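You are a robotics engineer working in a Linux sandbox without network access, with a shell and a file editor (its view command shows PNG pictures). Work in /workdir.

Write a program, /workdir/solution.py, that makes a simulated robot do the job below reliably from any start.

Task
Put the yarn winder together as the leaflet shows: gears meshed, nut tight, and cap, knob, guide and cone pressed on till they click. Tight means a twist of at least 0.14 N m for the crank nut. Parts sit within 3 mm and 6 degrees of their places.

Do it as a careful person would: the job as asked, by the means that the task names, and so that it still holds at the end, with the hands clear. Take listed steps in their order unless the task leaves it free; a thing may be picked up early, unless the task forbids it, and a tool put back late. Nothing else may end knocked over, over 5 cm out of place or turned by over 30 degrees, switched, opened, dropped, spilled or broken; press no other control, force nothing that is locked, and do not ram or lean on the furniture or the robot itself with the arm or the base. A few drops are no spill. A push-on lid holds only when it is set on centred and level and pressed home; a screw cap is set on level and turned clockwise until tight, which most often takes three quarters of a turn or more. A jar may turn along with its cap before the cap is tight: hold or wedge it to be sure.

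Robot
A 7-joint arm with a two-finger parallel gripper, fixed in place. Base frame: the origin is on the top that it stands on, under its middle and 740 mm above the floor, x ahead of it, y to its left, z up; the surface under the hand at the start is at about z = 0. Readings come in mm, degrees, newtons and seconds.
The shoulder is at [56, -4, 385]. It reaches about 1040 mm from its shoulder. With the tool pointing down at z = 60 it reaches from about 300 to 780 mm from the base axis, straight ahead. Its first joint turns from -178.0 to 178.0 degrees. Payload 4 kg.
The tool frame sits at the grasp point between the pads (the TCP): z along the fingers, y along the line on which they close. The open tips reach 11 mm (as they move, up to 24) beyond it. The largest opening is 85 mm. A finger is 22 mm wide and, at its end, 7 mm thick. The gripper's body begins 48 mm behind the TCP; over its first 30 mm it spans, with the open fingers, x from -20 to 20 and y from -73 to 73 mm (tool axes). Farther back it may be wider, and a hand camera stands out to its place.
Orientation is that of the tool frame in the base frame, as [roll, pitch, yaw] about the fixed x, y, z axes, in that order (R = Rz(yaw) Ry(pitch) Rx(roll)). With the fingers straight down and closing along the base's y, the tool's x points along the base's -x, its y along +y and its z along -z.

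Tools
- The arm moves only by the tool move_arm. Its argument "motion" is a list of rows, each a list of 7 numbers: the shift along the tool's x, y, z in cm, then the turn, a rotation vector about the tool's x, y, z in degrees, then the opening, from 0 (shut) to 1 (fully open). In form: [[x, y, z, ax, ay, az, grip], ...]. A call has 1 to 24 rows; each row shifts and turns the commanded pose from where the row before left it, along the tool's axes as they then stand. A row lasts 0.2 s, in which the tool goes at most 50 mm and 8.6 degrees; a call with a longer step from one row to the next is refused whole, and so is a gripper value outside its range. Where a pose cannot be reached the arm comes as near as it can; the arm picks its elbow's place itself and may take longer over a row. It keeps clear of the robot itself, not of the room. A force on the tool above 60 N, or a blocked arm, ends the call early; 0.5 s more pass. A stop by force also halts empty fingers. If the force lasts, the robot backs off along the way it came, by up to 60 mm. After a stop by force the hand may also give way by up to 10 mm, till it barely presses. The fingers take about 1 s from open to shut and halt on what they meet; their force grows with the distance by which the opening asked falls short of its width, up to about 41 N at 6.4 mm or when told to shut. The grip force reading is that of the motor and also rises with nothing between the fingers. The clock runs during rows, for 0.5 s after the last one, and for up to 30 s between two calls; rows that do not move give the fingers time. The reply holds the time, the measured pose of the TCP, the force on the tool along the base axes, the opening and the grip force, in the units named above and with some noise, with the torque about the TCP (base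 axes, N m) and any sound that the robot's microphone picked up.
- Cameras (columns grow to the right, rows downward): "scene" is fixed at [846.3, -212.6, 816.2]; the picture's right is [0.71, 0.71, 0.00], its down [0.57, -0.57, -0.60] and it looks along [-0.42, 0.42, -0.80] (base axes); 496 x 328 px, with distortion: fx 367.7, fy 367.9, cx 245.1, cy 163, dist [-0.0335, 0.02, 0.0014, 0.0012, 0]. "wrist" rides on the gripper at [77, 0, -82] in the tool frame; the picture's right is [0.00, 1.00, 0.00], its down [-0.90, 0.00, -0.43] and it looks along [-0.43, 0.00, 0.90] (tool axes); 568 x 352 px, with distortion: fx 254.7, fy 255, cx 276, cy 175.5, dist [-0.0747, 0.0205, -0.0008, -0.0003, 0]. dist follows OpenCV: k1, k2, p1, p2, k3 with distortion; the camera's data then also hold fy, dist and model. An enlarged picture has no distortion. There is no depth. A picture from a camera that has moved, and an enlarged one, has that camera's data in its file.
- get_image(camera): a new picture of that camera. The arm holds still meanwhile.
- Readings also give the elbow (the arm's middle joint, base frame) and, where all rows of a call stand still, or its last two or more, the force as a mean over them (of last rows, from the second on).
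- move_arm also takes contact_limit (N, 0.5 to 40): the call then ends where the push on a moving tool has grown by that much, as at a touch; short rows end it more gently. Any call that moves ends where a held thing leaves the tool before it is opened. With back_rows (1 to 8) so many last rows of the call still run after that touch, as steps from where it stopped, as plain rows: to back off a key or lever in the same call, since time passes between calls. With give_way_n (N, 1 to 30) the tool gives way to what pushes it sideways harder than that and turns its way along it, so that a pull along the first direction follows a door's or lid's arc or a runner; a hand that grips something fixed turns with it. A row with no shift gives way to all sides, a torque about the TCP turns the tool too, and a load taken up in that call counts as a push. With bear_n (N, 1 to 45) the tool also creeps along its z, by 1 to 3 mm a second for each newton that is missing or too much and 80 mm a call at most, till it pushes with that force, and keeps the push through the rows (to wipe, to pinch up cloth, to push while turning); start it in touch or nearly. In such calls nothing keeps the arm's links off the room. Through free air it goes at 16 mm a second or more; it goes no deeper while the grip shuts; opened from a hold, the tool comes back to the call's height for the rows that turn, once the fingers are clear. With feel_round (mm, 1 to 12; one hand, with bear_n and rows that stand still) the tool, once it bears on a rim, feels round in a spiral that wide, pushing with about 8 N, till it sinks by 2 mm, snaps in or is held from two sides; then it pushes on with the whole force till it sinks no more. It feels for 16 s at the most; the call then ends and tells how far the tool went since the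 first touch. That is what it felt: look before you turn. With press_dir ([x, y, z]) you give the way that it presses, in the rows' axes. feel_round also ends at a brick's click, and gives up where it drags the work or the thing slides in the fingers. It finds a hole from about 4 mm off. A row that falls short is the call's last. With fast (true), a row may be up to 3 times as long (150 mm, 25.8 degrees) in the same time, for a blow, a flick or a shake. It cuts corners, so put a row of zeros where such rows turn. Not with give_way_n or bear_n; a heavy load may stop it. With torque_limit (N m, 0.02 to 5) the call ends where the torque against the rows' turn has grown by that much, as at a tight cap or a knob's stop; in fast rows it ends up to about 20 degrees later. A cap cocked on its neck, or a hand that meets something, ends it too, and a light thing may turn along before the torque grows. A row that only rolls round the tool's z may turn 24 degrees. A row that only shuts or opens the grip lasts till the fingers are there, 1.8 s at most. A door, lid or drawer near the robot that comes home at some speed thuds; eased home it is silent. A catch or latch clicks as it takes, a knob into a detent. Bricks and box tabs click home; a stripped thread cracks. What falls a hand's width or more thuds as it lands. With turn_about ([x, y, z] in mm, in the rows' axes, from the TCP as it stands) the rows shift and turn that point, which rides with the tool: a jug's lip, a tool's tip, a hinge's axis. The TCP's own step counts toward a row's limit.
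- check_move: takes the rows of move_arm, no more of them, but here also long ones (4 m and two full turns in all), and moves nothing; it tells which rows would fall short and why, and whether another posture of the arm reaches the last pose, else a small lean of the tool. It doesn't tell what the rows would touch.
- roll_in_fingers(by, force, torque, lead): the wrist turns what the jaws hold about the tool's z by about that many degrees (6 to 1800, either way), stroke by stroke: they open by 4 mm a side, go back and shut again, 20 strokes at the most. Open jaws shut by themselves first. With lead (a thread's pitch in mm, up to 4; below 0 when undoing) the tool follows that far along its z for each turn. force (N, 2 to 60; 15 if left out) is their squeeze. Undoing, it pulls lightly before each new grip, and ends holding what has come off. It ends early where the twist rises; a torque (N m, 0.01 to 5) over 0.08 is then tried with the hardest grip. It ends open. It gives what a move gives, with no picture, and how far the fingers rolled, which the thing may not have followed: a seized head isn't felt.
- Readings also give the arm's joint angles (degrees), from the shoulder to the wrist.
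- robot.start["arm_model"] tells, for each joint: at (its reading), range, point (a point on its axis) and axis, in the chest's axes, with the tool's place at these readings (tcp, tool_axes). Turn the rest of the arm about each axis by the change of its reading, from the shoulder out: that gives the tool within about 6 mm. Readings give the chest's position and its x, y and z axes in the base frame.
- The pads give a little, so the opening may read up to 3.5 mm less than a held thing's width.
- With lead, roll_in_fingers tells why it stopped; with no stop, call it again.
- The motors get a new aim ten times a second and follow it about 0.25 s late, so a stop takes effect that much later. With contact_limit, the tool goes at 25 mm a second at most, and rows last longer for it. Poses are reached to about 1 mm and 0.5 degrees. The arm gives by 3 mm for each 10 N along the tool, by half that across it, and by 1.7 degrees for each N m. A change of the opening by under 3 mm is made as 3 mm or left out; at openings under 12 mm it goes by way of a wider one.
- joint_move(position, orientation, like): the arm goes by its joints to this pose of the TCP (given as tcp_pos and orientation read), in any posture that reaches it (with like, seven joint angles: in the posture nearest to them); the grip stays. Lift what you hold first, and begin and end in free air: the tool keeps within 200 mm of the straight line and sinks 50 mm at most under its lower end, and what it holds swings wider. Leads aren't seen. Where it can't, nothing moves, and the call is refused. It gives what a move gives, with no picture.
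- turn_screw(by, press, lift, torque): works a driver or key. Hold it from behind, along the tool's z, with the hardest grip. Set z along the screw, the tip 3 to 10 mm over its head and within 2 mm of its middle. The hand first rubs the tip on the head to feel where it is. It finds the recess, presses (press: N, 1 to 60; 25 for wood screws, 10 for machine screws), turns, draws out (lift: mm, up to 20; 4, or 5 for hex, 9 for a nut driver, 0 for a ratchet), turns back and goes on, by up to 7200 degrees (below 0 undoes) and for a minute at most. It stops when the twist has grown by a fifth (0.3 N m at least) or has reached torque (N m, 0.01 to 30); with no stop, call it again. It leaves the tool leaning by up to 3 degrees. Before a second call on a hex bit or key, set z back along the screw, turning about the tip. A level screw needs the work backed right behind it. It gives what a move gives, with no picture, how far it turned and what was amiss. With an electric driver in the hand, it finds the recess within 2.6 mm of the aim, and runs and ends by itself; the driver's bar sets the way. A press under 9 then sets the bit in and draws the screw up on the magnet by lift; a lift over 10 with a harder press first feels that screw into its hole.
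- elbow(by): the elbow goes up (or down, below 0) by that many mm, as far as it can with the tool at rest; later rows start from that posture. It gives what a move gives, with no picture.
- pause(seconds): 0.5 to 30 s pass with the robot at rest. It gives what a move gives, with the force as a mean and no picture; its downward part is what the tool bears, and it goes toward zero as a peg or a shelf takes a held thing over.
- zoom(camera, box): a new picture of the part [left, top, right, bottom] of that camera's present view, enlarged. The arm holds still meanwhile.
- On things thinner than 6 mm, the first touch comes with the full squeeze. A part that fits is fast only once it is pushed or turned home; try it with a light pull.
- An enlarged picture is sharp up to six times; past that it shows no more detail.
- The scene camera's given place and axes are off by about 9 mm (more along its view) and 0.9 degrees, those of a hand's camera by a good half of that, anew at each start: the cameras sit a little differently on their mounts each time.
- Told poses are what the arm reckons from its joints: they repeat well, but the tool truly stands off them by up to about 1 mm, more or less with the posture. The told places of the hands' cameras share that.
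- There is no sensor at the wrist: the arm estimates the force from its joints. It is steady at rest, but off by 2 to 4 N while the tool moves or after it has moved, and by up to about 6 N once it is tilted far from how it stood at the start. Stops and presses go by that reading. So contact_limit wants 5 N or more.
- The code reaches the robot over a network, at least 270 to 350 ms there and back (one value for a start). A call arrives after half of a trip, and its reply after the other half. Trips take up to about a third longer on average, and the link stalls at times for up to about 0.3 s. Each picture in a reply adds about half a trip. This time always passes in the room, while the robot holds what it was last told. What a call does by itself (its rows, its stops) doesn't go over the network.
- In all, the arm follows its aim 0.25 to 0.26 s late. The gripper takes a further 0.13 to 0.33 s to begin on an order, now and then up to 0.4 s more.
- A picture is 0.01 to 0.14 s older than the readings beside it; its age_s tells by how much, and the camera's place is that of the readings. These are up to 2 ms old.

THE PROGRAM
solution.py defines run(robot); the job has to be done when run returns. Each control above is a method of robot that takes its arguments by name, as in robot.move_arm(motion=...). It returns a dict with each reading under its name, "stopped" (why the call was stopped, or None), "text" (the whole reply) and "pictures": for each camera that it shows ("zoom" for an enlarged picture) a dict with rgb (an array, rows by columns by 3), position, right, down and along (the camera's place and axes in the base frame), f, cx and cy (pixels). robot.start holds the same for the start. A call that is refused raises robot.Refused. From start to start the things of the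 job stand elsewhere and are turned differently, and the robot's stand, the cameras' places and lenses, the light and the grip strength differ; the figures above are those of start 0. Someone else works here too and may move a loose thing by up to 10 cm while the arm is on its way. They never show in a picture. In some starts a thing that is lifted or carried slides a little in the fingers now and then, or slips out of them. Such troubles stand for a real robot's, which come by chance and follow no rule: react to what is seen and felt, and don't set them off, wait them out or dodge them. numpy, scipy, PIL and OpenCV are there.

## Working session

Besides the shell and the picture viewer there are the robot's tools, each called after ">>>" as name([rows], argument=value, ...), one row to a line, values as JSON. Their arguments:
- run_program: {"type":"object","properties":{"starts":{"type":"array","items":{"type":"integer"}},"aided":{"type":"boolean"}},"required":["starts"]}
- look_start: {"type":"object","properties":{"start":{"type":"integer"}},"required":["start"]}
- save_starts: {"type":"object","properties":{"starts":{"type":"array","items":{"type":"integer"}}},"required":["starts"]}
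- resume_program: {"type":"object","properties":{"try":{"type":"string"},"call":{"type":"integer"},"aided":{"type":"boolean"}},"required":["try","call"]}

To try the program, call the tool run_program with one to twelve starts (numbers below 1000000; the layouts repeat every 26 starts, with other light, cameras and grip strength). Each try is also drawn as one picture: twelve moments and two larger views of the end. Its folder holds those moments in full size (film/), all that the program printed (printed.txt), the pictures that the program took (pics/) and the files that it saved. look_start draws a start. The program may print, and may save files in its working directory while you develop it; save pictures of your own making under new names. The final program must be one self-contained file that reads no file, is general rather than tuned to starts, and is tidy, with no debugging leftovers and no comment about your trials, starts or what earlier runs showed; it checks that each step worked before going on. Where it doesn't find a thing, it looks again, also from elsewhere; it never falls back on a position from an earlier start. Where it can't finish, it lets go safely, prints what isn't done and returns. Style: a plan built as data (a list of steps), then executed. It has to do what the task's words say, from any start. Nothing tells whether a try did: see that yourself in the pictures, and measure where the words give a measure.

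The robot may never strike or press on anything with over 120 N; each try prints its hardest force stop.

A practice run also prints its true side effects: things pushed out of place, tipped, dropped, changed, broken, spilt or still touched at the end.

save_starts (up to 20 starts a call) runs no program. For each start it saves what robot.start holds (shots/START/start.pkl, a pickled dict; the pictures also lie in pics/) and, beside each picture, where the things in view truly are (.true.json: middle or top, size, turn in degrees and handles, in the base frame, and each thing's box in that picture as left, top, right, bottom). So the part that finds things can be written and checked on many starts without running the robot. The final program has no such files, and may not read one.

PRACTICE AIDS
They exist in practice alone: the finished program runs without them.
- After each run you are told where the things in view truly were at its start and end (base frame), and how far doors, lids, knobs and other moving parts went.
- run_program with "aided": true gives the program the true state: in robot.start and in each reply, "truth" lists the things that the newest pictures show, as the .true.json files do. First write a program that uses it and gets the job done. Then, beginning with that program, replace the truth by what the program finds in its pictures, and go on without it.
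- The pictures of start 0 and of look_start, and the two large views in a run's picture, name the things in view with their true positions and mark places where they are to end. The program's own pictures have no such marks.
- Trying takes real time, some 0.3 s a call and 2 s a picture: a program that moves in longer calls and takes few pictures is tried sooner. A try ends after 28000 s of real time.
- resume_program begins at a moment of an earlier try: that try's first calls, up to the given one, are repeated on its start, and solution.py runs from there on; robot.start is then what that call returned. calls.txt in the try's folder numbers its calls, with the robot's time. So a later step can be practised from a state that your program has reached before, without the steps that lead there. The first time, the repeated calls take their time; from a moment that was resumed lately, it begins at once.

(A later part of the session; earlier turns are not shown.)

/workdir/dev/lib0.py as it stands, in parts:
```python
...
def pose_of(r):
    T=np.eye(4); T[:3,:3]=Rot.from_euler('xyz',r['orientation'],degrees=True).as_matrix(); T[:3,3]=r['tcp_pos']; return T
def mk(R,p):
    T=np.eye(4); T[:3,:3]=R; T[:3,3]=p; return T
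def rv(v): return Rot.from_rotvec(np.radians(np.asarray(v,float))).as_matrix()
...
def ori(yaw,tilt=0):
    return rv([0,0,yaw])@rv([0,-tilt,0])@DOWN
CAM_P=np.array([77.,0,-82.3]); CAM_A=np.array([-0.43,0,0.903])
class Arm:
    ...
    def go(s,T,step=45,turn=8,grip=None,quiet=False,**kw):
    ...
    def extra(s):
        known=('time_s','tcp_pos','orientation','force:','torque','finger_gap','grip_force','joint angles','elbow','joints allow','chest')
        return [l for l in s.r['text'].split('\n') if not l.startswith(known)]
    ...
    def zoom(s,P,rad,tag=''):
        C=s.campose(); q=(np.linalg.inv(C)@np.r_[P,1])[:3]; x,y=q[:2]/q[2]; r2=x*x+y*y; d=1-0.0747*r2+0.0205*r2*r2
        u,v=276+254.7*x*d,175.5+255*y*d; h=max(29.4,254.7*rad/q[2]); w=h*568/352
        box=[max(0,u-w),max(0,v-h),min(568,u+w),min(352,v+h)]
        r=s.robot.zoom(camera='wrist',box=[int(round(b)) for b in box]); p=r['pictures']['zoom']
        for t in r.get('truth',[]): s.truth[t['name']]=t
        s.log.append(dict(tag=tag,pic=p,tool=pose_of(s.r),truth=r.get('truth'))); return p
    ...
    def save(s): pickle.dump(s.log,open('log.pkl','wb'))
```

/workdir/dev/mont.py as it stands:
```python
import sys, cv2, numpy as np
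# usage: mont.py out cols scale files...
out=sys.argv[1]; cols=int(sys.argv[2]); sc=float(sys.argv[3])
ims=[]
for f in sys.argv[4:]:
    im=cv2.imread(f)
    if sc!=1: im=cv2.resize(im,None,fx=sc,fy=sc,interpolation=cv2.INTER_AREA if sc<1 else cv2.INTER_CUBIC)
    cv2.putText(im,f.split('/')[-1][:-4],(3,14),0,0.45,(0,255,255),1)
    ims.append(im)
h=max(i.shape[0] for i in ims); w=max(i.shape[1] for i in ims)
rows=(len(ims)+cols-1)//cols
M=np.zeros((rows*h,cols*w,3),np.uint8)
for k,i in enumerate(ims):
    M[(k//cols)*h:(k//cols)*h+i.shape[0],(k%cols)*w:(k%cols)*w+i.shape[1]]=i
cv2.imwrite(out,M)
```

View /workdir/out/m.png

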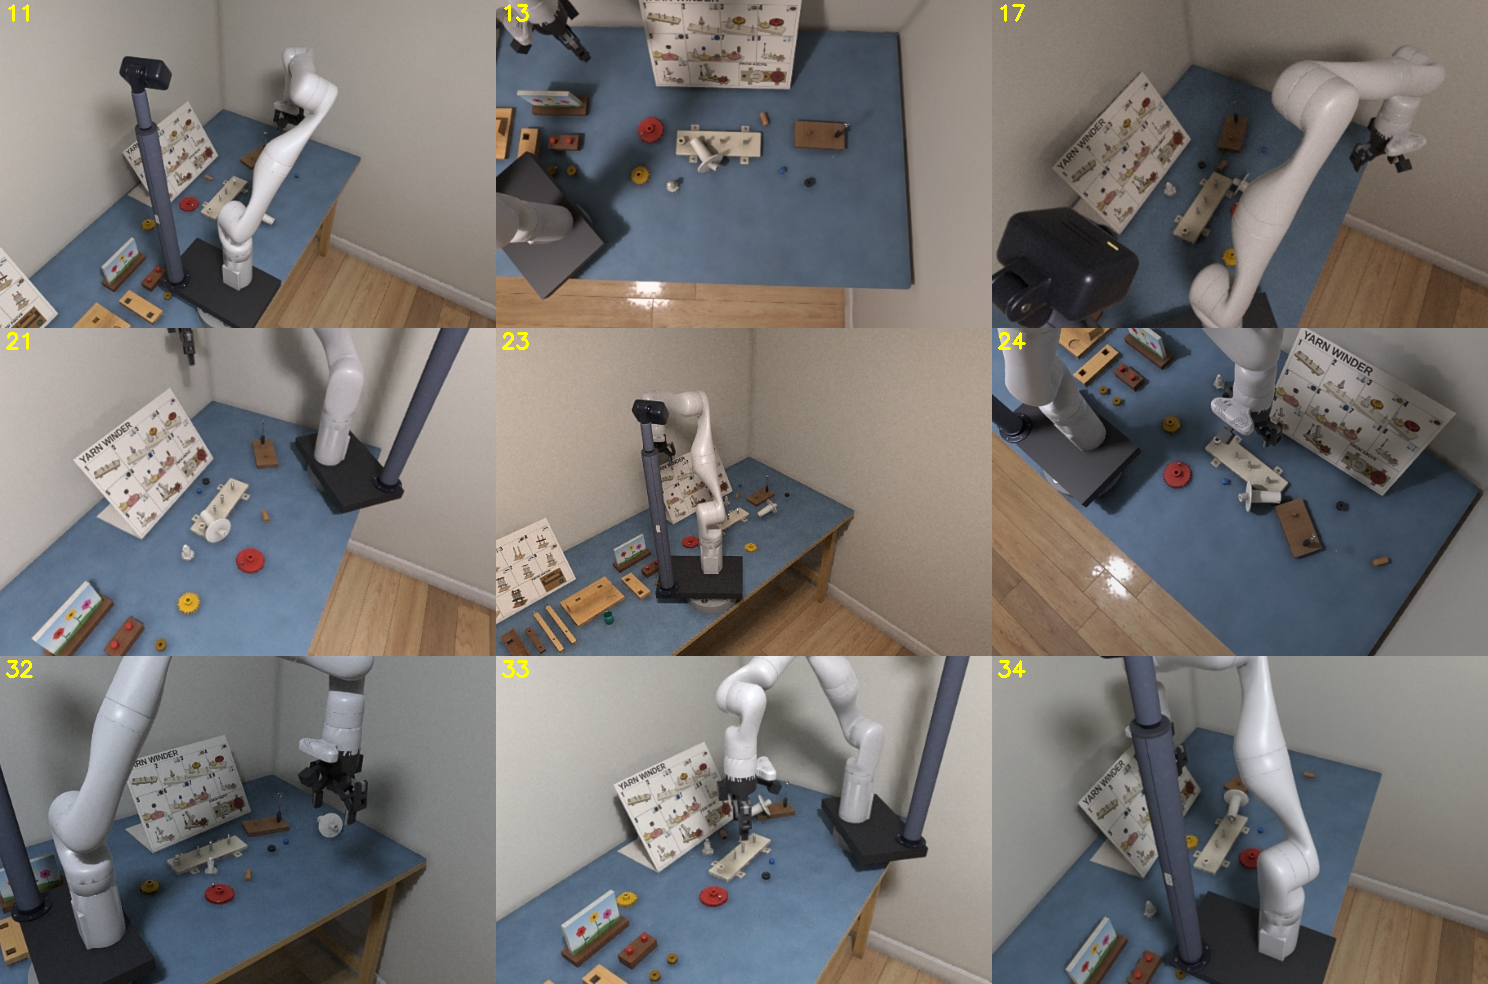

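```bash
cd /workdir; cat >> dev/lib0.py <<'E'
class Kin:
    def __init__(s,st):
        m=st['arm_model']; C=np.array(st['chest axes']).T; c=np.array(st['chest position'])
        s.P=np.array([C@np.array(p)+c for p in m['point']]); s.A=np.array([C@np.array(a)/np.linalg.norm(a) for a in m['axis']])
        s.T=mk(C@np.array(m['tool_axes']).T,C@np.array(m['tcp'])+c); s.at=np.array(m['at']); s.rng=np.array(m['range'])
    def fk(s,q):
        G=np.eye(4); pts=[];ax=[]
        Rs=Rot.from_rotvec(s.A*np.radians(np.asarray(q)-s.at)[:,None]).as_matrix()
        for i in range(7):
            pts.append(G[:3,:3]@s.P[i]+G[:3,3]); ax.append(G[:3,:3]@s.A[i]); G=G@mk(Rs[i],s.P[i]-Rs[i]@s.P[i])
        return G@s.T,np.array(pts),np.array(ax)
    def ik(s,T,j3=0):
        W=T[:3,3]-309*T[:3,2]; best=None
        for j5,j7 in ((0,0),(0,120),(0,-120)):
            q=np.array([np.degrees(np.arctan2(W[1],W[0]-60)),35,j3,85,j5,60,j7],float)
            for it in range(40):
                F,p,a=s.fk(q); e=np.r_[(T[:3,3]-F[:3,3])/300,Rot.from_matrix(T[:3,:3]@F[:3,:3].T).as_rotvec()]
                if np.abs(e).max()<1e-4: break
                J=np.vstack([np.cross(a,F[:3,3]-p).T/300,a.T]); J[:,2]=0
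                d=J.T@np.linalg.solve(J@J.T+1e-3*np.eye(6),e); q+=np.degrees(d)*min(1,0.5/np.abs(d).max())
            q=(q+180)%360-180
            if np.abs(e).max()<1e-3 and (q>s.rng[:,0]).all() and (q<s.rng[:,1]).all(): return q
        return None
def jmove(a,T,j3=0):
    K=Kin(a.robot.start) if not hasattr(a,'K') else a.K; a.K=K
    q=K.ik(T,j3)
    if q is None: print('no ik',T[:3,3]); return None
    try:
        a.r=a.robot.joint_move(position=T[:3,3].tolist(),orientation=Rot.from_matrix(T[:3,:3]).as_euler('xyz',degrees=True).tolist(),like=q.tolist())
    except a.robot.Refused as e:
        print('refused',e); return None
    a.cmd=T.copy(); M=pose_of(a.r)
    print('jm',np.round(T[:3,3],1),'err',np.round(M[:3,3]-T[:3,3],2),np.round(q),a.r['joint angles'],a.r['time_s'],a.r['force'],a.r['stopped'],a.extra())
    return a.r
E
cat > dev/e1.py <<'E'
def run(robot):
    a=Arm(robot); K=Kin(robot.start)
    def views(name,P,rad,vs):
        for yaw,tilt,dist,up in vs:
            R=ori(yaw,tilt); aa=rv([0,up,0])@CAM_A
            G=mk(R,np.asarray(P,float)-R@(CAM_P+aa*dist)); H=G.copy(); H[2,3]=max(230,G[2,3])
            if K.ik(G) is None or K.ik(H) is None: print('skip',name,yaw,tilt); continue
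            T=a.cmd.copy(); T[2,3]=max(T[2,3],230); a.go(T,quiet=True)
            if jmove(a,H) is None: continue
            a.go(G)
            a.zoom(P,rad,name)
    views('cone',[604,126,40],65,[(180,0,260,20),(130,20,260,0),(-50,25,260,0),(-140,30,260,0),(-95,30,260,0)])
    views('small',[408,135,27],32,[(180,0,230,24),(180,30,240,0),(-90,30,240,0)])
    views('idler',[320,216,12],35,[(180,0,220,24),(180,30,220,0)])
    views('crank',[504,344,13],48,[(120,0,220,24),(90,30,240,0)])
    views('base',[510,245,20],130,[(100,0,300,20),(90,35,300,0)])
    a.zoom([430,245,25],30); a.zoom([495,245,30],30); a.zoom([530,245,30],30); a.zoom([595,245,30],30)
    views('knob',[776,-31,9],25,[(180,-20,240,10),(60,40,240,0),(-60,40,240,0)])
    views('guide',[801,264,70],75,[(70,35,300,0)])
    a.zoom([801,264,35],30); a.zoom([801,264,120],30); a.zoom([730,271,25],30)
    views('nut',[911,195,8],20,[(40,30,260,0)])
    a.save()
E
cat dev/lib0.py dev/e1.py > solution.py
```

```text
(no output)
```

>>> run_program(starts=[1], aided=true)

```text
start 1: the program ran to its end; ended at 146 s after 79 calls; force stops 0; side effects: none; picture: runs/006_start1/film.png
truly, at the start (base frame, mm): small gear middle [408.0, 135.0, 27.0], turned -89.0 degrees; idler gear middle [320.0, 216.0, 12.0], turned -25.0 degrees; crank gear middle [504.0, 344.0, 13.0], turned 101.0 degrees; crank nut middle [911.0, 195.0, 8.0], turned -126.0 degrees; crank knob middle [776.0, -31.0, 9.0], turned 85.0 degrees; yarn guide middle [801.0, 264.0, 69.0], turned -6.0 degrees; winding cone middle [604.0, 126.0, 38.0], turned -49.0 degrees; peg block middle [752.0, 269.0, 17.0], turned -6.0 degrees; leaflet middle [480.0, 507.0, 133.0], turned 0.0 degrees
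truly, at the end (base frame, mm): small gear middle [408.0, 135.0, 27.0], turned -89.0 degrees; idler gear middle [320.0, 216.0, 12.0], turned -25.0 degrees; crank gear middle [504.0, 344.0, 13.0], turned 101.0 degrees; crank nut middle [911.0, 195.0, 8.0], turned -126.0 degrees; crank knob middle [776.0, -31.0, 9.0], turned 85.0 degrees; yarn guide middle [801.0, 264.0, 69.0], turned -6.0 degrees; winding cone middle [604.0, 126.0, 38.0], turned -49.0 degrees; peg block middle [752.0, 269.0, 17.0], turned -6.0 degrees
 -1.4, 53.0, -103.7] None []
jm [504.  254.1 230. ] err [ 0.4 -0.6  0.2] [ 12.  35.   0. 102. -44.  45. -70.] [12.1, 35.1, -0.6, 102.0, -43.0, 44.8, -70.8] 82.8 [-0.7, 0.1, 1.0] None []
go [504.  254.1 116.3] err [ 0.2   0.3  -0.11] [-0.2  0.2  0. ] F [-1.0, -0.4, 2.4] gap 85.2 [7.7, 48.7, -7.2, 104.6, -51.6, 30.9, -56.3] None []
jm [501.6 292.7 236.4] err [-0.19  0.    0.12] [  33.   39.    0.   83.    0.   58. -113.] [33.0, 38.8, -0.7, 83.2, 0.5, 58.1, -114.0] 89.5 [-0.4, -1.2, 1.3] None []
go [501.6 292.7 236.4] err [-0.39 -0.1   0.02] [-0.1  0.1  0.2] F [-0.6, -1.2, 1.2] gap 85.2 [33.0, 38.8, -0.7, 83.2, 0.5, 58.1, -114.0] None ['mean force: [-0.52, -1.29, 1.28]']
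jm [510.   94.2 230. ] err [0.   0.07 0.3 ] [-11.  37.   0. 102. -43.  57. -50.] [-10.9, 36.8, -0.6, 102.2, -41.9, 56.4, -50.9] 96.3 [-1.9, -0.2, 0.4] None []
go [510.   94.2 144.7] err [0.4  0.07 0.23] [-0.2 -0.  -0. ] F [-1.0, -0.8, 1.1] gap 85.2 [-12.6, 46.9, -3.0, 104.1, -46.5, 47.0, -41.7] None []
jm [712.8 -31.  230. ] err [-0.11  0.5  -0.4 ] [-3. 43.  0. 81. -2. 37.  5.] [-3.8, 42.8, -1.0, 80.7, -0.6, 36.7, 3.8] 104.8 [-0.6, 1.6, 0.3] None []
go [712.8 -31.  144.6] err [-0.01 -0.    0.19] [-0.1  0.  -0. ] F [1.1, -0.3, 1.0] gap 85.2 [-3.9, 50.1, -1.0, 84.1, -0.7, 25.8, 4.0] None []
jm [ 722.8 -123.2  230. ] err [-0.36 -0.19 -0.2 ] [-28.  58.   0.  59. -44.  68. -73.] [-27.6, 57.6, 0.4, 59.5, -44.1, 68.3, -72.9] 112.8 [-0.4, 1.7, 0.9] None []
go [ 722.8 -123.2   95.1] err [ 0.34 -0.49  1.67] [ 0.24 -0.2  -0.31] F [0.0, -0.2, 3.0] gap 85.2 [-28.6, 69.3, -1.6, 60.3, -46.8, 58.8, -63.4] None []
jm [722.8  61.2 230. ] err [-0.06  0.19  0.1 ] [22. 54.  0. 67. 46. 62. 74.] [22.0, 54.1, -0.7, 67.3, 46.7, 61.9, 73.5] 124.5 [1.2, 0.1, 0.3] None []
go [722.8  61.2  95.1] err [-0.26  0.29 -0.53] [ 0.14 -0.1  -0.08] F [1.5, -0.4, 0.5] gap 85.2 [23.7, 66.5, 2.6, 68.0, 50.1, 52.3, 63.0] None []
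jm [749.4 122.3 230. ] err [ 0.17 -0.32 -0.3 ] [ -4.  56.   0.  60. -40.  60. -87.] [-4.1, 55.6, 0.1, 60.7, -39.8, 59.5, -86.4] 137.1 [-0.7, -1.3, 0.1] None []
go [749.4 122.3 194.7] err [0.97 0.18 2.83] [ 0.34 -0.2  -0.08] F [0.0, -0.1, 2.1] gap 85.2 [-4.5, 58.1, -0.7, 61.9, -40.7, 56.4, -83.7] None []
jm [829.5 126.6 230. ] err [ 0.09  0.38 -0.3 ] [   2.   58.    0.   52.  -24.   48. -129.] [2.8, 58.1, 1.4, 52.2, -26.0, 48.2, -128.4] 144.1 [-1.0, -1.3, 1.1] None []
go [829.5 126.6 122.7] err [-0.41 -0.42 -0.15] [-0.2 -0.  -0. ] F [-2.4, 0.8, 1.3] gap 85.2 [1.7, 66.0, -1.2, 55.8, -28.7, 37.5, -122.0] None []
```

```bash
cd /workdir; ls runs/006_start1 runs/006_start1/pics | tr '\n' ' '; grep -E "skip|refus|no ik" runs/006_start1/printed.txt; F=($(ls runs/006_start1/pics/*zoom.png)); python3 dev/mont.py out/m.png 3 1 ${F[@]:0:9}; python3 dev/mont.py out/m2.png 3 1 ${F[@]:9:9}; python3 dev/mont.py out/m3.png 3 1 ${F[@]:18:9}
```

```text
runs/006_start1: calls.txt film film.png log.pkl pics printed.txt solution.py  runs/006_start1/pics: 000_scene.json 000_scene.png 000_wrist.json 000_wrist.png 005_zoom.json 005_zoom.png 010_zoom.json 010_zoom.png 015_zoom.json 015_zoom.png 020_zoom.json 020_zoom.png 025_zoom.json 025_zoom.png 030_zoom.json 030_zoom.png 035_zoom.json 035_zoom.png 040_zoom.json 040_zoom.png 045_zoom.json 045_zoom.png 050_zoom.json 050_zoom.png 055_zoom.json 055_zoom.png 060_zoom.json 060_zoom.png 065_zoom.json 065_zoom.png 066_zoom.json 066_zoom.png 067_zoom.json 067_zoom.png 068_zoom.json 068_zoom.png 069_zoom.json 069_zoom.png 074_zoom.json 074_zoom.png 079_zoom.json 079_zoom.png 084_zoom.json 084_zoom.png 089_zoom.json 089_zoom.png 090_zoom.json 090_zoom.png 091_zoom.json 091_zoom.png 092_zoom.json 092_zoom.png 097_zoom.json 097_zoom.png skip cone -140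 30
```

View /workdir/out/m.png

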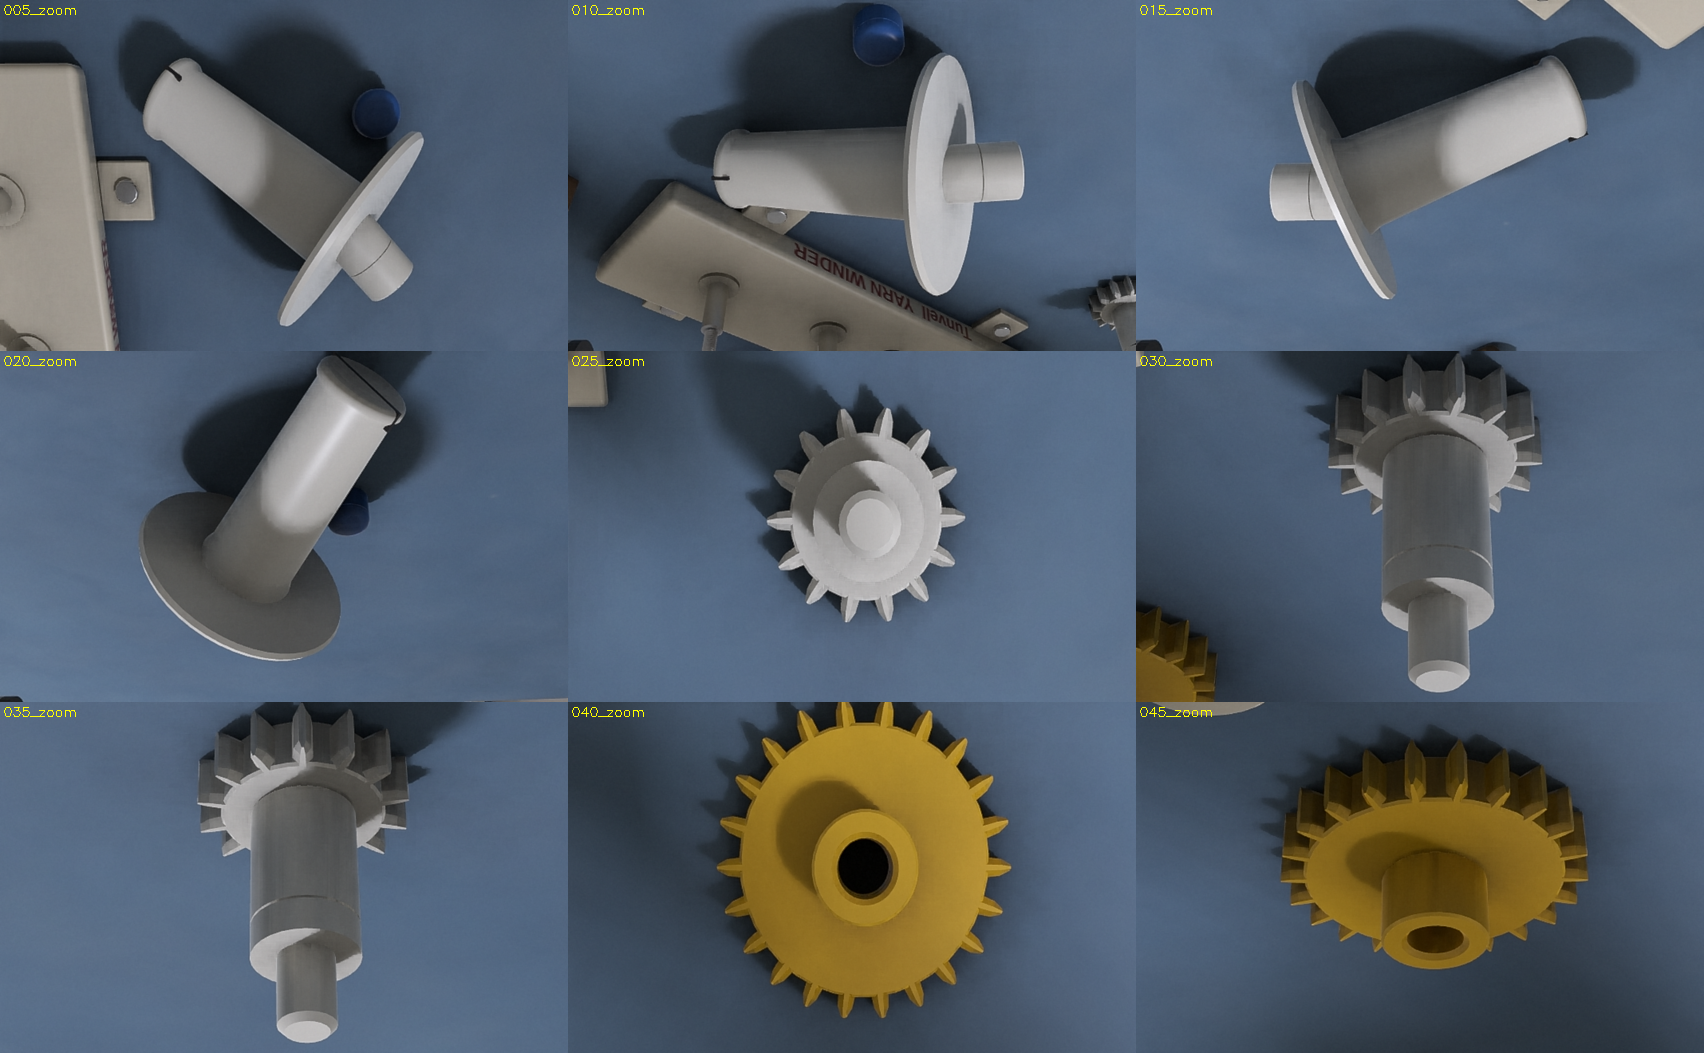

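View /workdir/out/m2.png

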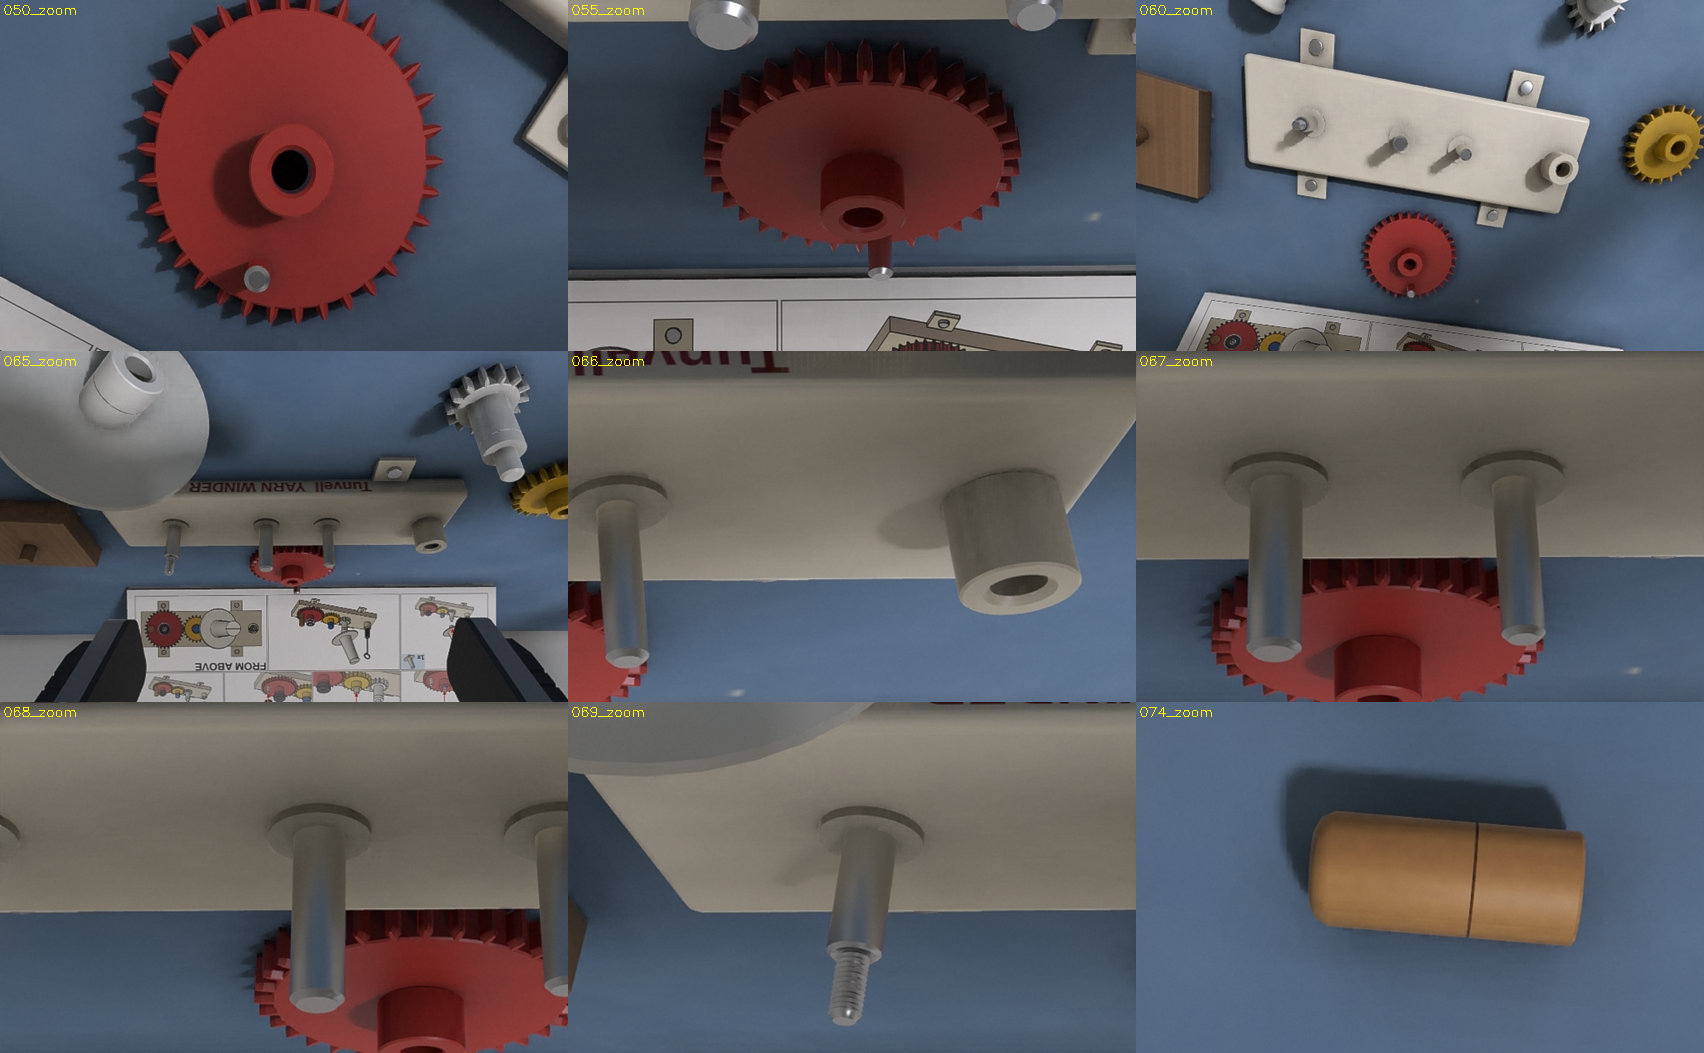

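View /workdir/out/m3.png

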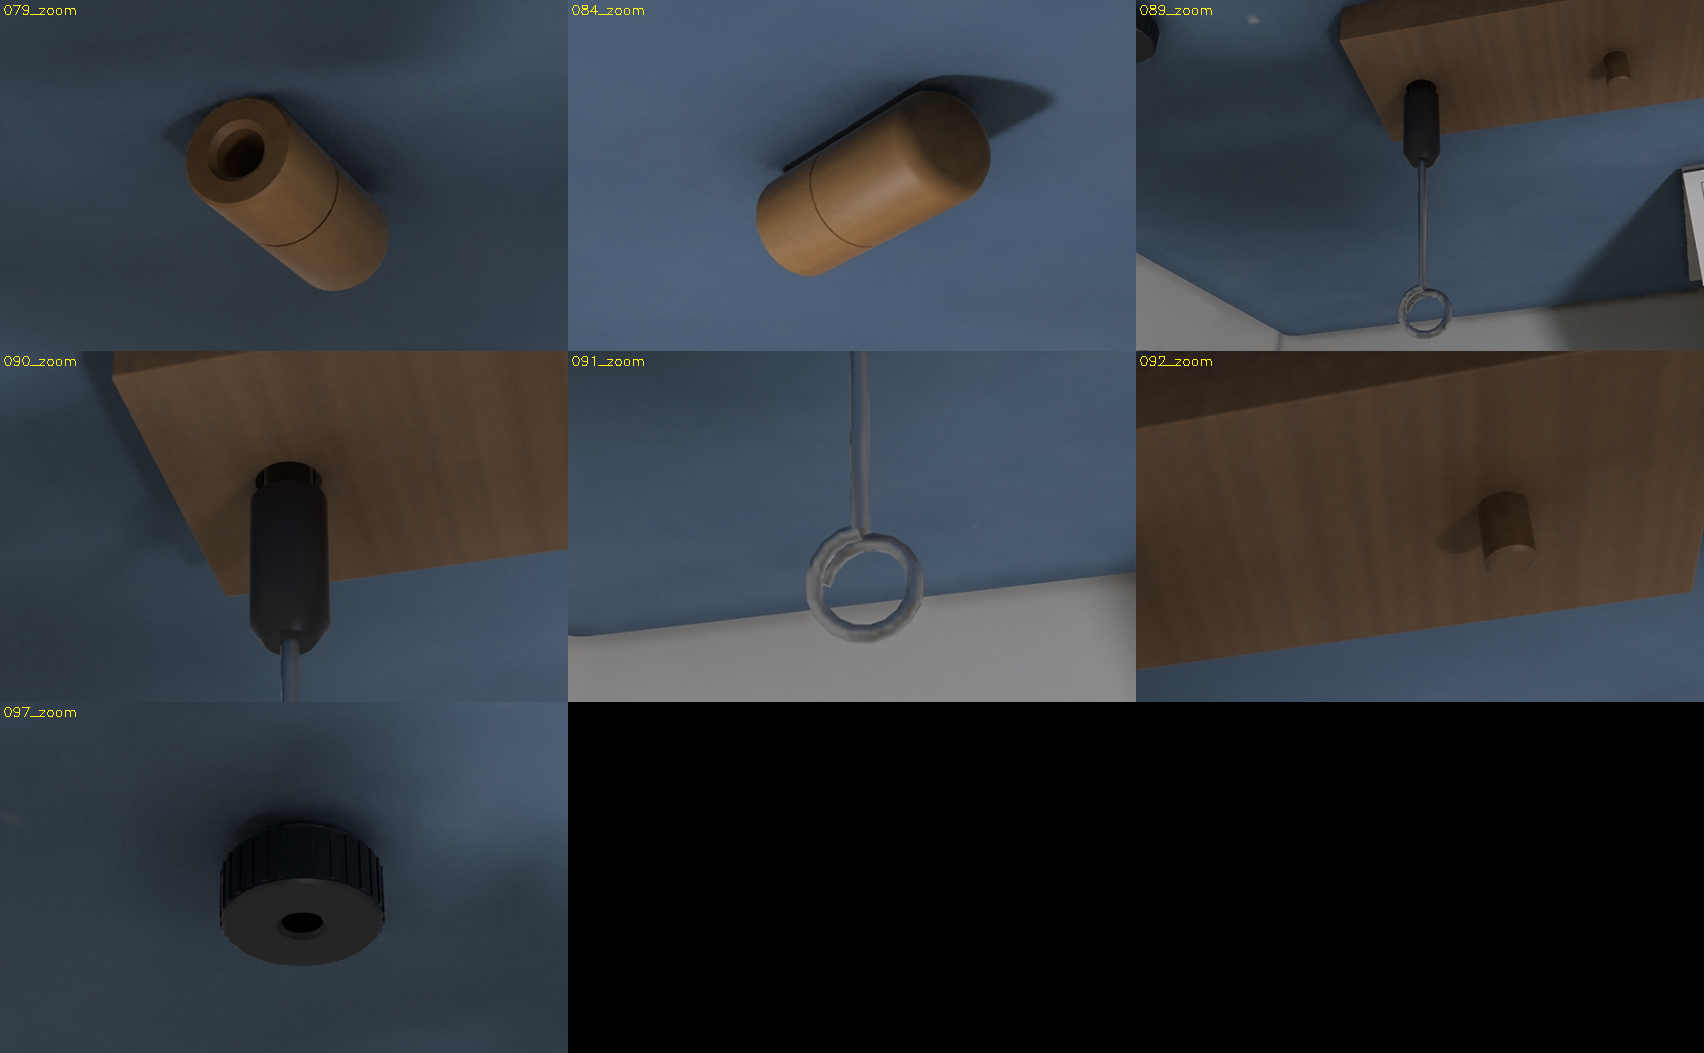

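```bash
cd /workdir
cat > dev/fit0.py <<'E'
import numpy as np, cv2, pickle
from scipy.spatial.transform import Rotation as Rot
np.set_printoptions(precision=2,suppress=True,linewidth=170)
def mk(R=np.eye(3),p=(0,0,0)):
    T=np.eye(4); T[:3,:3]=R; T[:3,3]=p; return T
def rv(v): return Rot.from_rotvec(np.radians(np.asarray(v,float))).as_matrix()
def tw(x): return mk(rv(x[3:6]),x[:3])
def ap(T,P): return np.asarray(P)@T[:3,:3].T+T[:3,3]
inv=np.linalg.inv
def camT(p): 
    R=np.array([p['right'],p['down'],p['along']]).T; u,_,v=np.linalg.svd(R); return mk(u@v,p['position'])
def proj(p,C,P):
    q=ap(inv(C),P); return np.stack([p['f']*q[...,0]/q[...,2]+p['cx'],p['f']*q[...,1]/q[...,2]+p['cy']],-1)
def lathe_pts(F,prof,c,n=48,m=8):
    # prof: list of (r,z) going from bottom axis, outward, up, inward. returns pts,tangents,flag(0 hidden,1 crease,2 silhouette)
    prof=np.array(prof,float); c=ap(inv(F),c); th=np.arange(n)*2*np.pi/n; e=np.c_[np.cos(th),np.sin(th),0*th]; t=np.c_[-np.sin(th),np.cos(th),0*th]; Z=np.array([0,0,1.])
    d=np.diff(prof,axis=0); N=np.c_[d[:,1],-d[:,0]]/np.linalg.norm(d,axis=1)[:,None]
    P=[];T=[];K=[]
    for i in range(1,len(prof)-1):
        p=e*prof[i,0]+Z*prof[i,1]
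        f=[np.sum((e*N[j,0]+Z*N[j,1])*(c-p),1)>0 for j in (i-1,i)]
        sharp=N[i-1]@N[i]<0.8
        P.append(p);T.append(t);K.append(np.where(f[0]!=f[1],2,np.where(f[0]&sharp,1,0)))
    rho=np.hypot(c[0],c[1]); az=np.arctan2(c[1],c[0])
    for j in range(len(d)):
        if d[j,1]<0.3: continue
        x=(prof[j,0]+d[j,0]/d[j,1]*(c[2]-prof[j,1]))/rho
        mm=m if d[j,1]>3 else 1
        for sg in (1,-1):
            a=az+sg*np.arccos(np.clip(x,-1,1)); u=np.array([np.cos(a),np.sin(a),0]); s=(np.arange(mm)+.5)/mm
            P.append((prof[j,0]+s*d[j,0])[:,None]*u+(prof[j,1]+s*d[j,1])[:,None]*Z); T.append(np.tile((d[j,0]*u+d[j,1]*Z)/np.linalg.norm(d[j]),(mm,1))); K.append(np.full(mm,2 if abs(x)<1 else 0))
    return ap(F,np.vstack(P)),np.vstack(T)@F[:3,:3].T,np.concatenate(K)
def inside(S,P):
    out=np.zeros(P.shape[:-1],bool)
    for F,prof in S.get('lathes',[]):
        q=ap(inv(F),P); r=np.hypot(q[...,0],q[...,1]); z=q[...,2]; pr=np.array(prof+[prof[0]],float); ins=np.zeros(r.shape,bool)
        for (r0,z0),(r1,z1) in zip(pr[:-1],pr[1:]):
            if z0!=z1: ins^=((z0>z)!=(z1>z))&(r+0.15*np.sign(z1-z0)<r0+(z-z0)*(r1-r0)/(z1-z0))
        out|=ins
    for F,h in S.get('boxes',[]):
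        out|=(np.abs(ap(inv(F),P))<np.array(h)-0.2).all(-1)
    return out
def edges(S,c):
    P=[];T=[];K=[]
    for F,prof in S.get('lathes',[]):
        p,t,k=lathe_pts(F,prof,c); P.append(p);T.append(t);K.append(k)
    for a,b,n in S.get('lines',[]):
        a=np.array(a,float);b=np.array(b,float); s=(np.arange(n)+.5)/n; P.append(a+s[:,None]*(b-a)); T.append(np.tile((b-a)/np.linalg.norm(b-a),(n,1))); K.append(np.full(n,1))
    return np.vstack(P),np.vstack(T),np.concatenate(K)
def visible(S,P,K,c):
    v=K>0; d=c-P[v]; d/=np.linalg.norm(d,axis=1)[:,None]; s=np.r_[np.arange(0.8,10,0.8),np.arange(10,100,1.5)]
    v[v]=~inside(S,P[v][:,None]+d[:,None]*s[None,:,None]).any(1)
    if 'skip' in S: v&=~S['skip'](P)
    return v
def match(img,uv,n,L):
    s=np.arange(-L-1,L+1.01,0.5); X=(uv[:,None]+n[:,None]*s[None,:,None]).astype(np.float32); t=np.c_[-n[:,1],n[:,0]].astype(np.float32)
    pr=sum(cv2.remap(img,X[...,0]+k*t[:,None,0],X[...,1]+k*t[:,None,1],cv2.INTER_LINEAR,borderMode=cv2.BORDER_REPLICATE) for k in (-2,-1,0,1,2))/5
    g=np.linalg.norm(pr[:,2:]-pr[:,:-2],axis=2); s=s[1:-1]
    pk=(g[:,1:-1]>=g[:,2:])&(g[:,1:-1]>g[:,:-2]); sc=np.where(pk,np.minimum(g[:,1:-1],0.15)*np.exp(-.5*(s[1:-1]/(0.7*L))**2),0); i=sc.argmax(1)+1; k=np.arange(len(i))
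    a,b,c=g[k,i-1],g[k,i],g[k,i+1]; off=s[i]+0.25*(a-c)/np.minimum(a-2*b+c,-1e-9)
    return off,np.where(sc.max(1)>0,np.clip((b-0.015)/0.06,0,1),0)
def prep(p): return cv2.GaussianBlur(np.log(p['rgb'].astype(np.float32)+20),(0,0),0.8)
def solve(items,params,free,sched,sig=None,verbose=True):
    # items: list of (pic, fn(params)->(shape,T_obj), camfn(params,pic)->C)
    for L in sched:
        data=[]
        for p,fn,cf in items:
            if 'img' not in p: p['img']=prep(p)
            S,T=fn(params); C=cf(params,p); c=ap(inv(T),C[:3,3]); P,Tn,K=edges(S,c); v=visible(S,P,K,c)
            uv=proj(p,C,ap(T,P)); t=proj(p,C,ap(T,P+0.1*Tn))-uv; t/=np.linalg.norm(t,axis=1)[:,None]+1e-12; n=np.c_[-t[:,1],t[:,0]]
            H,W=p['rgb'].shape[:2]; v&=(uv>3).all(1)&(uv[:,0]<W-4)&(uv[:,1]<H-4)
            if v.sum()<3: continue
            px=p['f']/np.linalg.norm(c); off,w=match(p['img'],uv[v],n[v],max(2,L*px)); w=w*np.where(K[v]==2,1,0.7)
            data.append((p,fn,cf,v,n[v],uv[v]+n[v]*off[:,None],w,px))
        def res1(d,pp):
            p,fn,cf,v,n,tg,w,px=d; S,T=fn(pp); C=cf(pp,p); P=edges(S,ap(inv(T),C[:3,3]))[0][v]
            return np.sum((proj(p,C,ap(T,P))-tg)*n,1)/px
        r0=[res1(d,params) for d in data]; J=np.zeros((sum(map(len,r0)),len(free))); o=0
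        for d,r in zip(data,r0):
            class Spy(dict):
                used=set()
                def __getitem__(s,k): s.used.add(k); return dict.__getitem__(s,k)
                def get(s,k,dv=0): s.used.add(k); return dict.get(s,k,dv)
            sp=Spy(params); d[1](sp); d[2](sp,d[0])
            for j,k in enumerate(free):
                if k in sp.used:
                    pp=dict(params); pp[k]=pp.get(k,0)+0.01; J[o:o+len(r),j]=(res1(d,pp)-r)/0.01
            o+=len(r)
        r=np.concatenate(r0); w0=np.concatenate([d[6] for d in data]); x=np.zeros(len(free))
        pw=np.array([1/sig(k)**2 if sig and sig(k) else 0 for k in free]); cur=np.array([params.get(k,0) for k in free])
        for it in range(10):
            e=r+J@x; w=w0/(1+(e/max(0.12,L/5))**2)**2/0.3**2
            x=-np.linalg.solve(J.T@(J*w[:,None])+np.diag(pw+0.5),J.T@(w*r)+pw*cur)
        for j,k in enumerate(free): params[k]=params.get(k,0)+x[j]
        if verbose: print(L,'n',len(r),'med',np.median(np.abs(e[w0>0.5])).round(3),'step',np.abs(x).max().round(2))
    return params
def overlay(p,objs,C,sc=2):
    im=cv2.resize(p['rgb'],None,fx=sc,fy=sc,interpolation=cv2.INTER_CUBIC)[:,:,::-1].copy()
    for S,T in objs:
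        c=ap(inv(T),C[:3,3]); P,Tn,K=edges(S,c); v=visible(S,P,K,c)
        for u,k in zip(proj(p,C,ap(T,P[v])),K[v]): cv2.circle(im,tuple(np.round(((u+.5)*sc-.5)*8).astype(int).clip(-99999,99999).tolist()),10,(0,255,0) if k==2 else (255,0,255),-1,cv2.LINE_AA,3)
    return im
def grid(ims,cols,fn):
    h=max(i.shape[0] for i in ims); w=max(i.shape[1] for i in ims); M=np.zeros((h*((len(ims)+cols-1)//cols),w*cols,3),np.uint8)
    for k,i in enumerate(ims): M[k//cols*h:k//cols*h+i.shape[0],k%cols*w:k%cols*w+i.shape[1]]=i
    cv2.imwrite(fn,M)
E
cat > dev/m1.py <<'E'
from fit0 import *
from scipy.optimize import least_squares
L=pickle.load(open('/workdir/runs/006_start1/log.pkl','rb')); pics=[l['pic'] for l in L]
names='005 010 015 020 025 030 035 040 045 050 055 060 065 066 067 068 069 074 079 084 089 090 091 092 097'.split(); PI=dict(zip(names,pics))
def cell(n,x,y):
    i=names.index(n)%9; return np.array([x-568*(i%3),y-351*(i//3)],float)
obs={'smalltop':[('025',873,526),('030',1439,679),('035',1307-1000,1029)],'idlertop':[('040',865,868),('045',1435,940)],'cranktop':[('050',292,170),('055',862,217),('060',1410,264)],
'pin':[('050',257,278),('055',880,274),('060',1411,294)],'p1':[('060',1466,155),('066',628,660),('067',1523,638),('065',329,565)],'p2':[('060',1400,144),('067',1274,653),('068',317,1003)],
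'p3':[('060',1299,125),('069',843,1021),('065',168,573)],'sock':[('060',1562,169),('066',1020,586),('065',431,546)],'w2':[('067',1277,485),('068',319,838)],'w1':[('067',1513,485),('066',615,502),('060',1461,148)],'w3':[('069',870,837),('060',1311,122)]}
keys=list(obs)
def res(x):
    D=tw(x[:6]); r=[x[:3]/5*0.5,x[3:6]/0.5*0.5]
    for i,k in enumerate(keys):
        for n,u,v in obs[k]: r.append(proj(PI[n],camT(PI[n])@D,x[6+3*i:9+3*i])-cell(n,u,v))
    return np.concatenate(r)
x0=np.r_[np.zeros(6),np.tile([500,240,30.],len(keys))]
if __name__=='__main__':
    s=least_squares(res,x0); print(s.x[:6]); 
    for i,k in enumerate(keys): print(k,s.x[6+3*i:9+3*i])
    print(s.fun)
    for l in L[:3]: print(inv(l['tool'])@camT(l['pic']))
E
cd dev; python3 m1.py
```

```text
[-4.32  3.8   2.79  0.64  0.16  0.34]
smalltop [407.83 135.59  58.99]
idlertop [320.36 217.14  29.01]
cranktop [504.87 343.93  28.55]
pin [499.53 372.3   30.  ]
p1 [479.84 244.83  54.32]
p2 [526.01 245.11  56.79]
p3 [594.84 244.15  60.49]
sock [403.63 243.81  39.79]
w2 [ -2072686.06 -44990118.6   26213112.71]
w1 [480.03 243.17  21.76]
w3 [595.14 243.9   21.47]
[-0.43  0.38  0.28  0.64  0.16  0.34 -1.44 -0.17  1.57  0.24 -0.09 -0.24  0.72 -0.   -0.71 -0.    0.32  0.1  -0.3  -0.05 -0.15  0.32  0.5   0.16 -0.5  -0.07 -0.19  0.42
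  0.44  0.07 -1.    0.17  0.7  -0.33  0.65  0.6   0.8   0.14  0.11 -0.69 -0.33  0.69 -1.81 -0.39  0.41 -0.41  0.45  1.27  1.51  0.16 -0.51 -0.16  0.51  0.31 -0.54  1.06
  0.54 -1.06 -0.78 -3.56  0.65  3.59  0.52  0.08 -0.41  0.05  1.49  0.31]
[[  0.    -0.9   -0.43  76.97]
 [  1.     0.    -0.    -0.34]
 [  0.    -0.43   0.9  -82.  ]
 [  0.     0.     0.     1.  ]]
[[  0.    -0.9   -0.43  76.04]
 [  1.     0.    -0.    -0.13]
 [  0.    -0.43   0.9  -82.59]
 [  0.     0.     0.     1.  ]]
[[  0.    -0.9   -0.43  76.48]
 [  1.    -0.     0.     0.01]
 [ -0.    -0.43   0.9  -81.69]
 [  0.     0.     0.     1.  ]]
```

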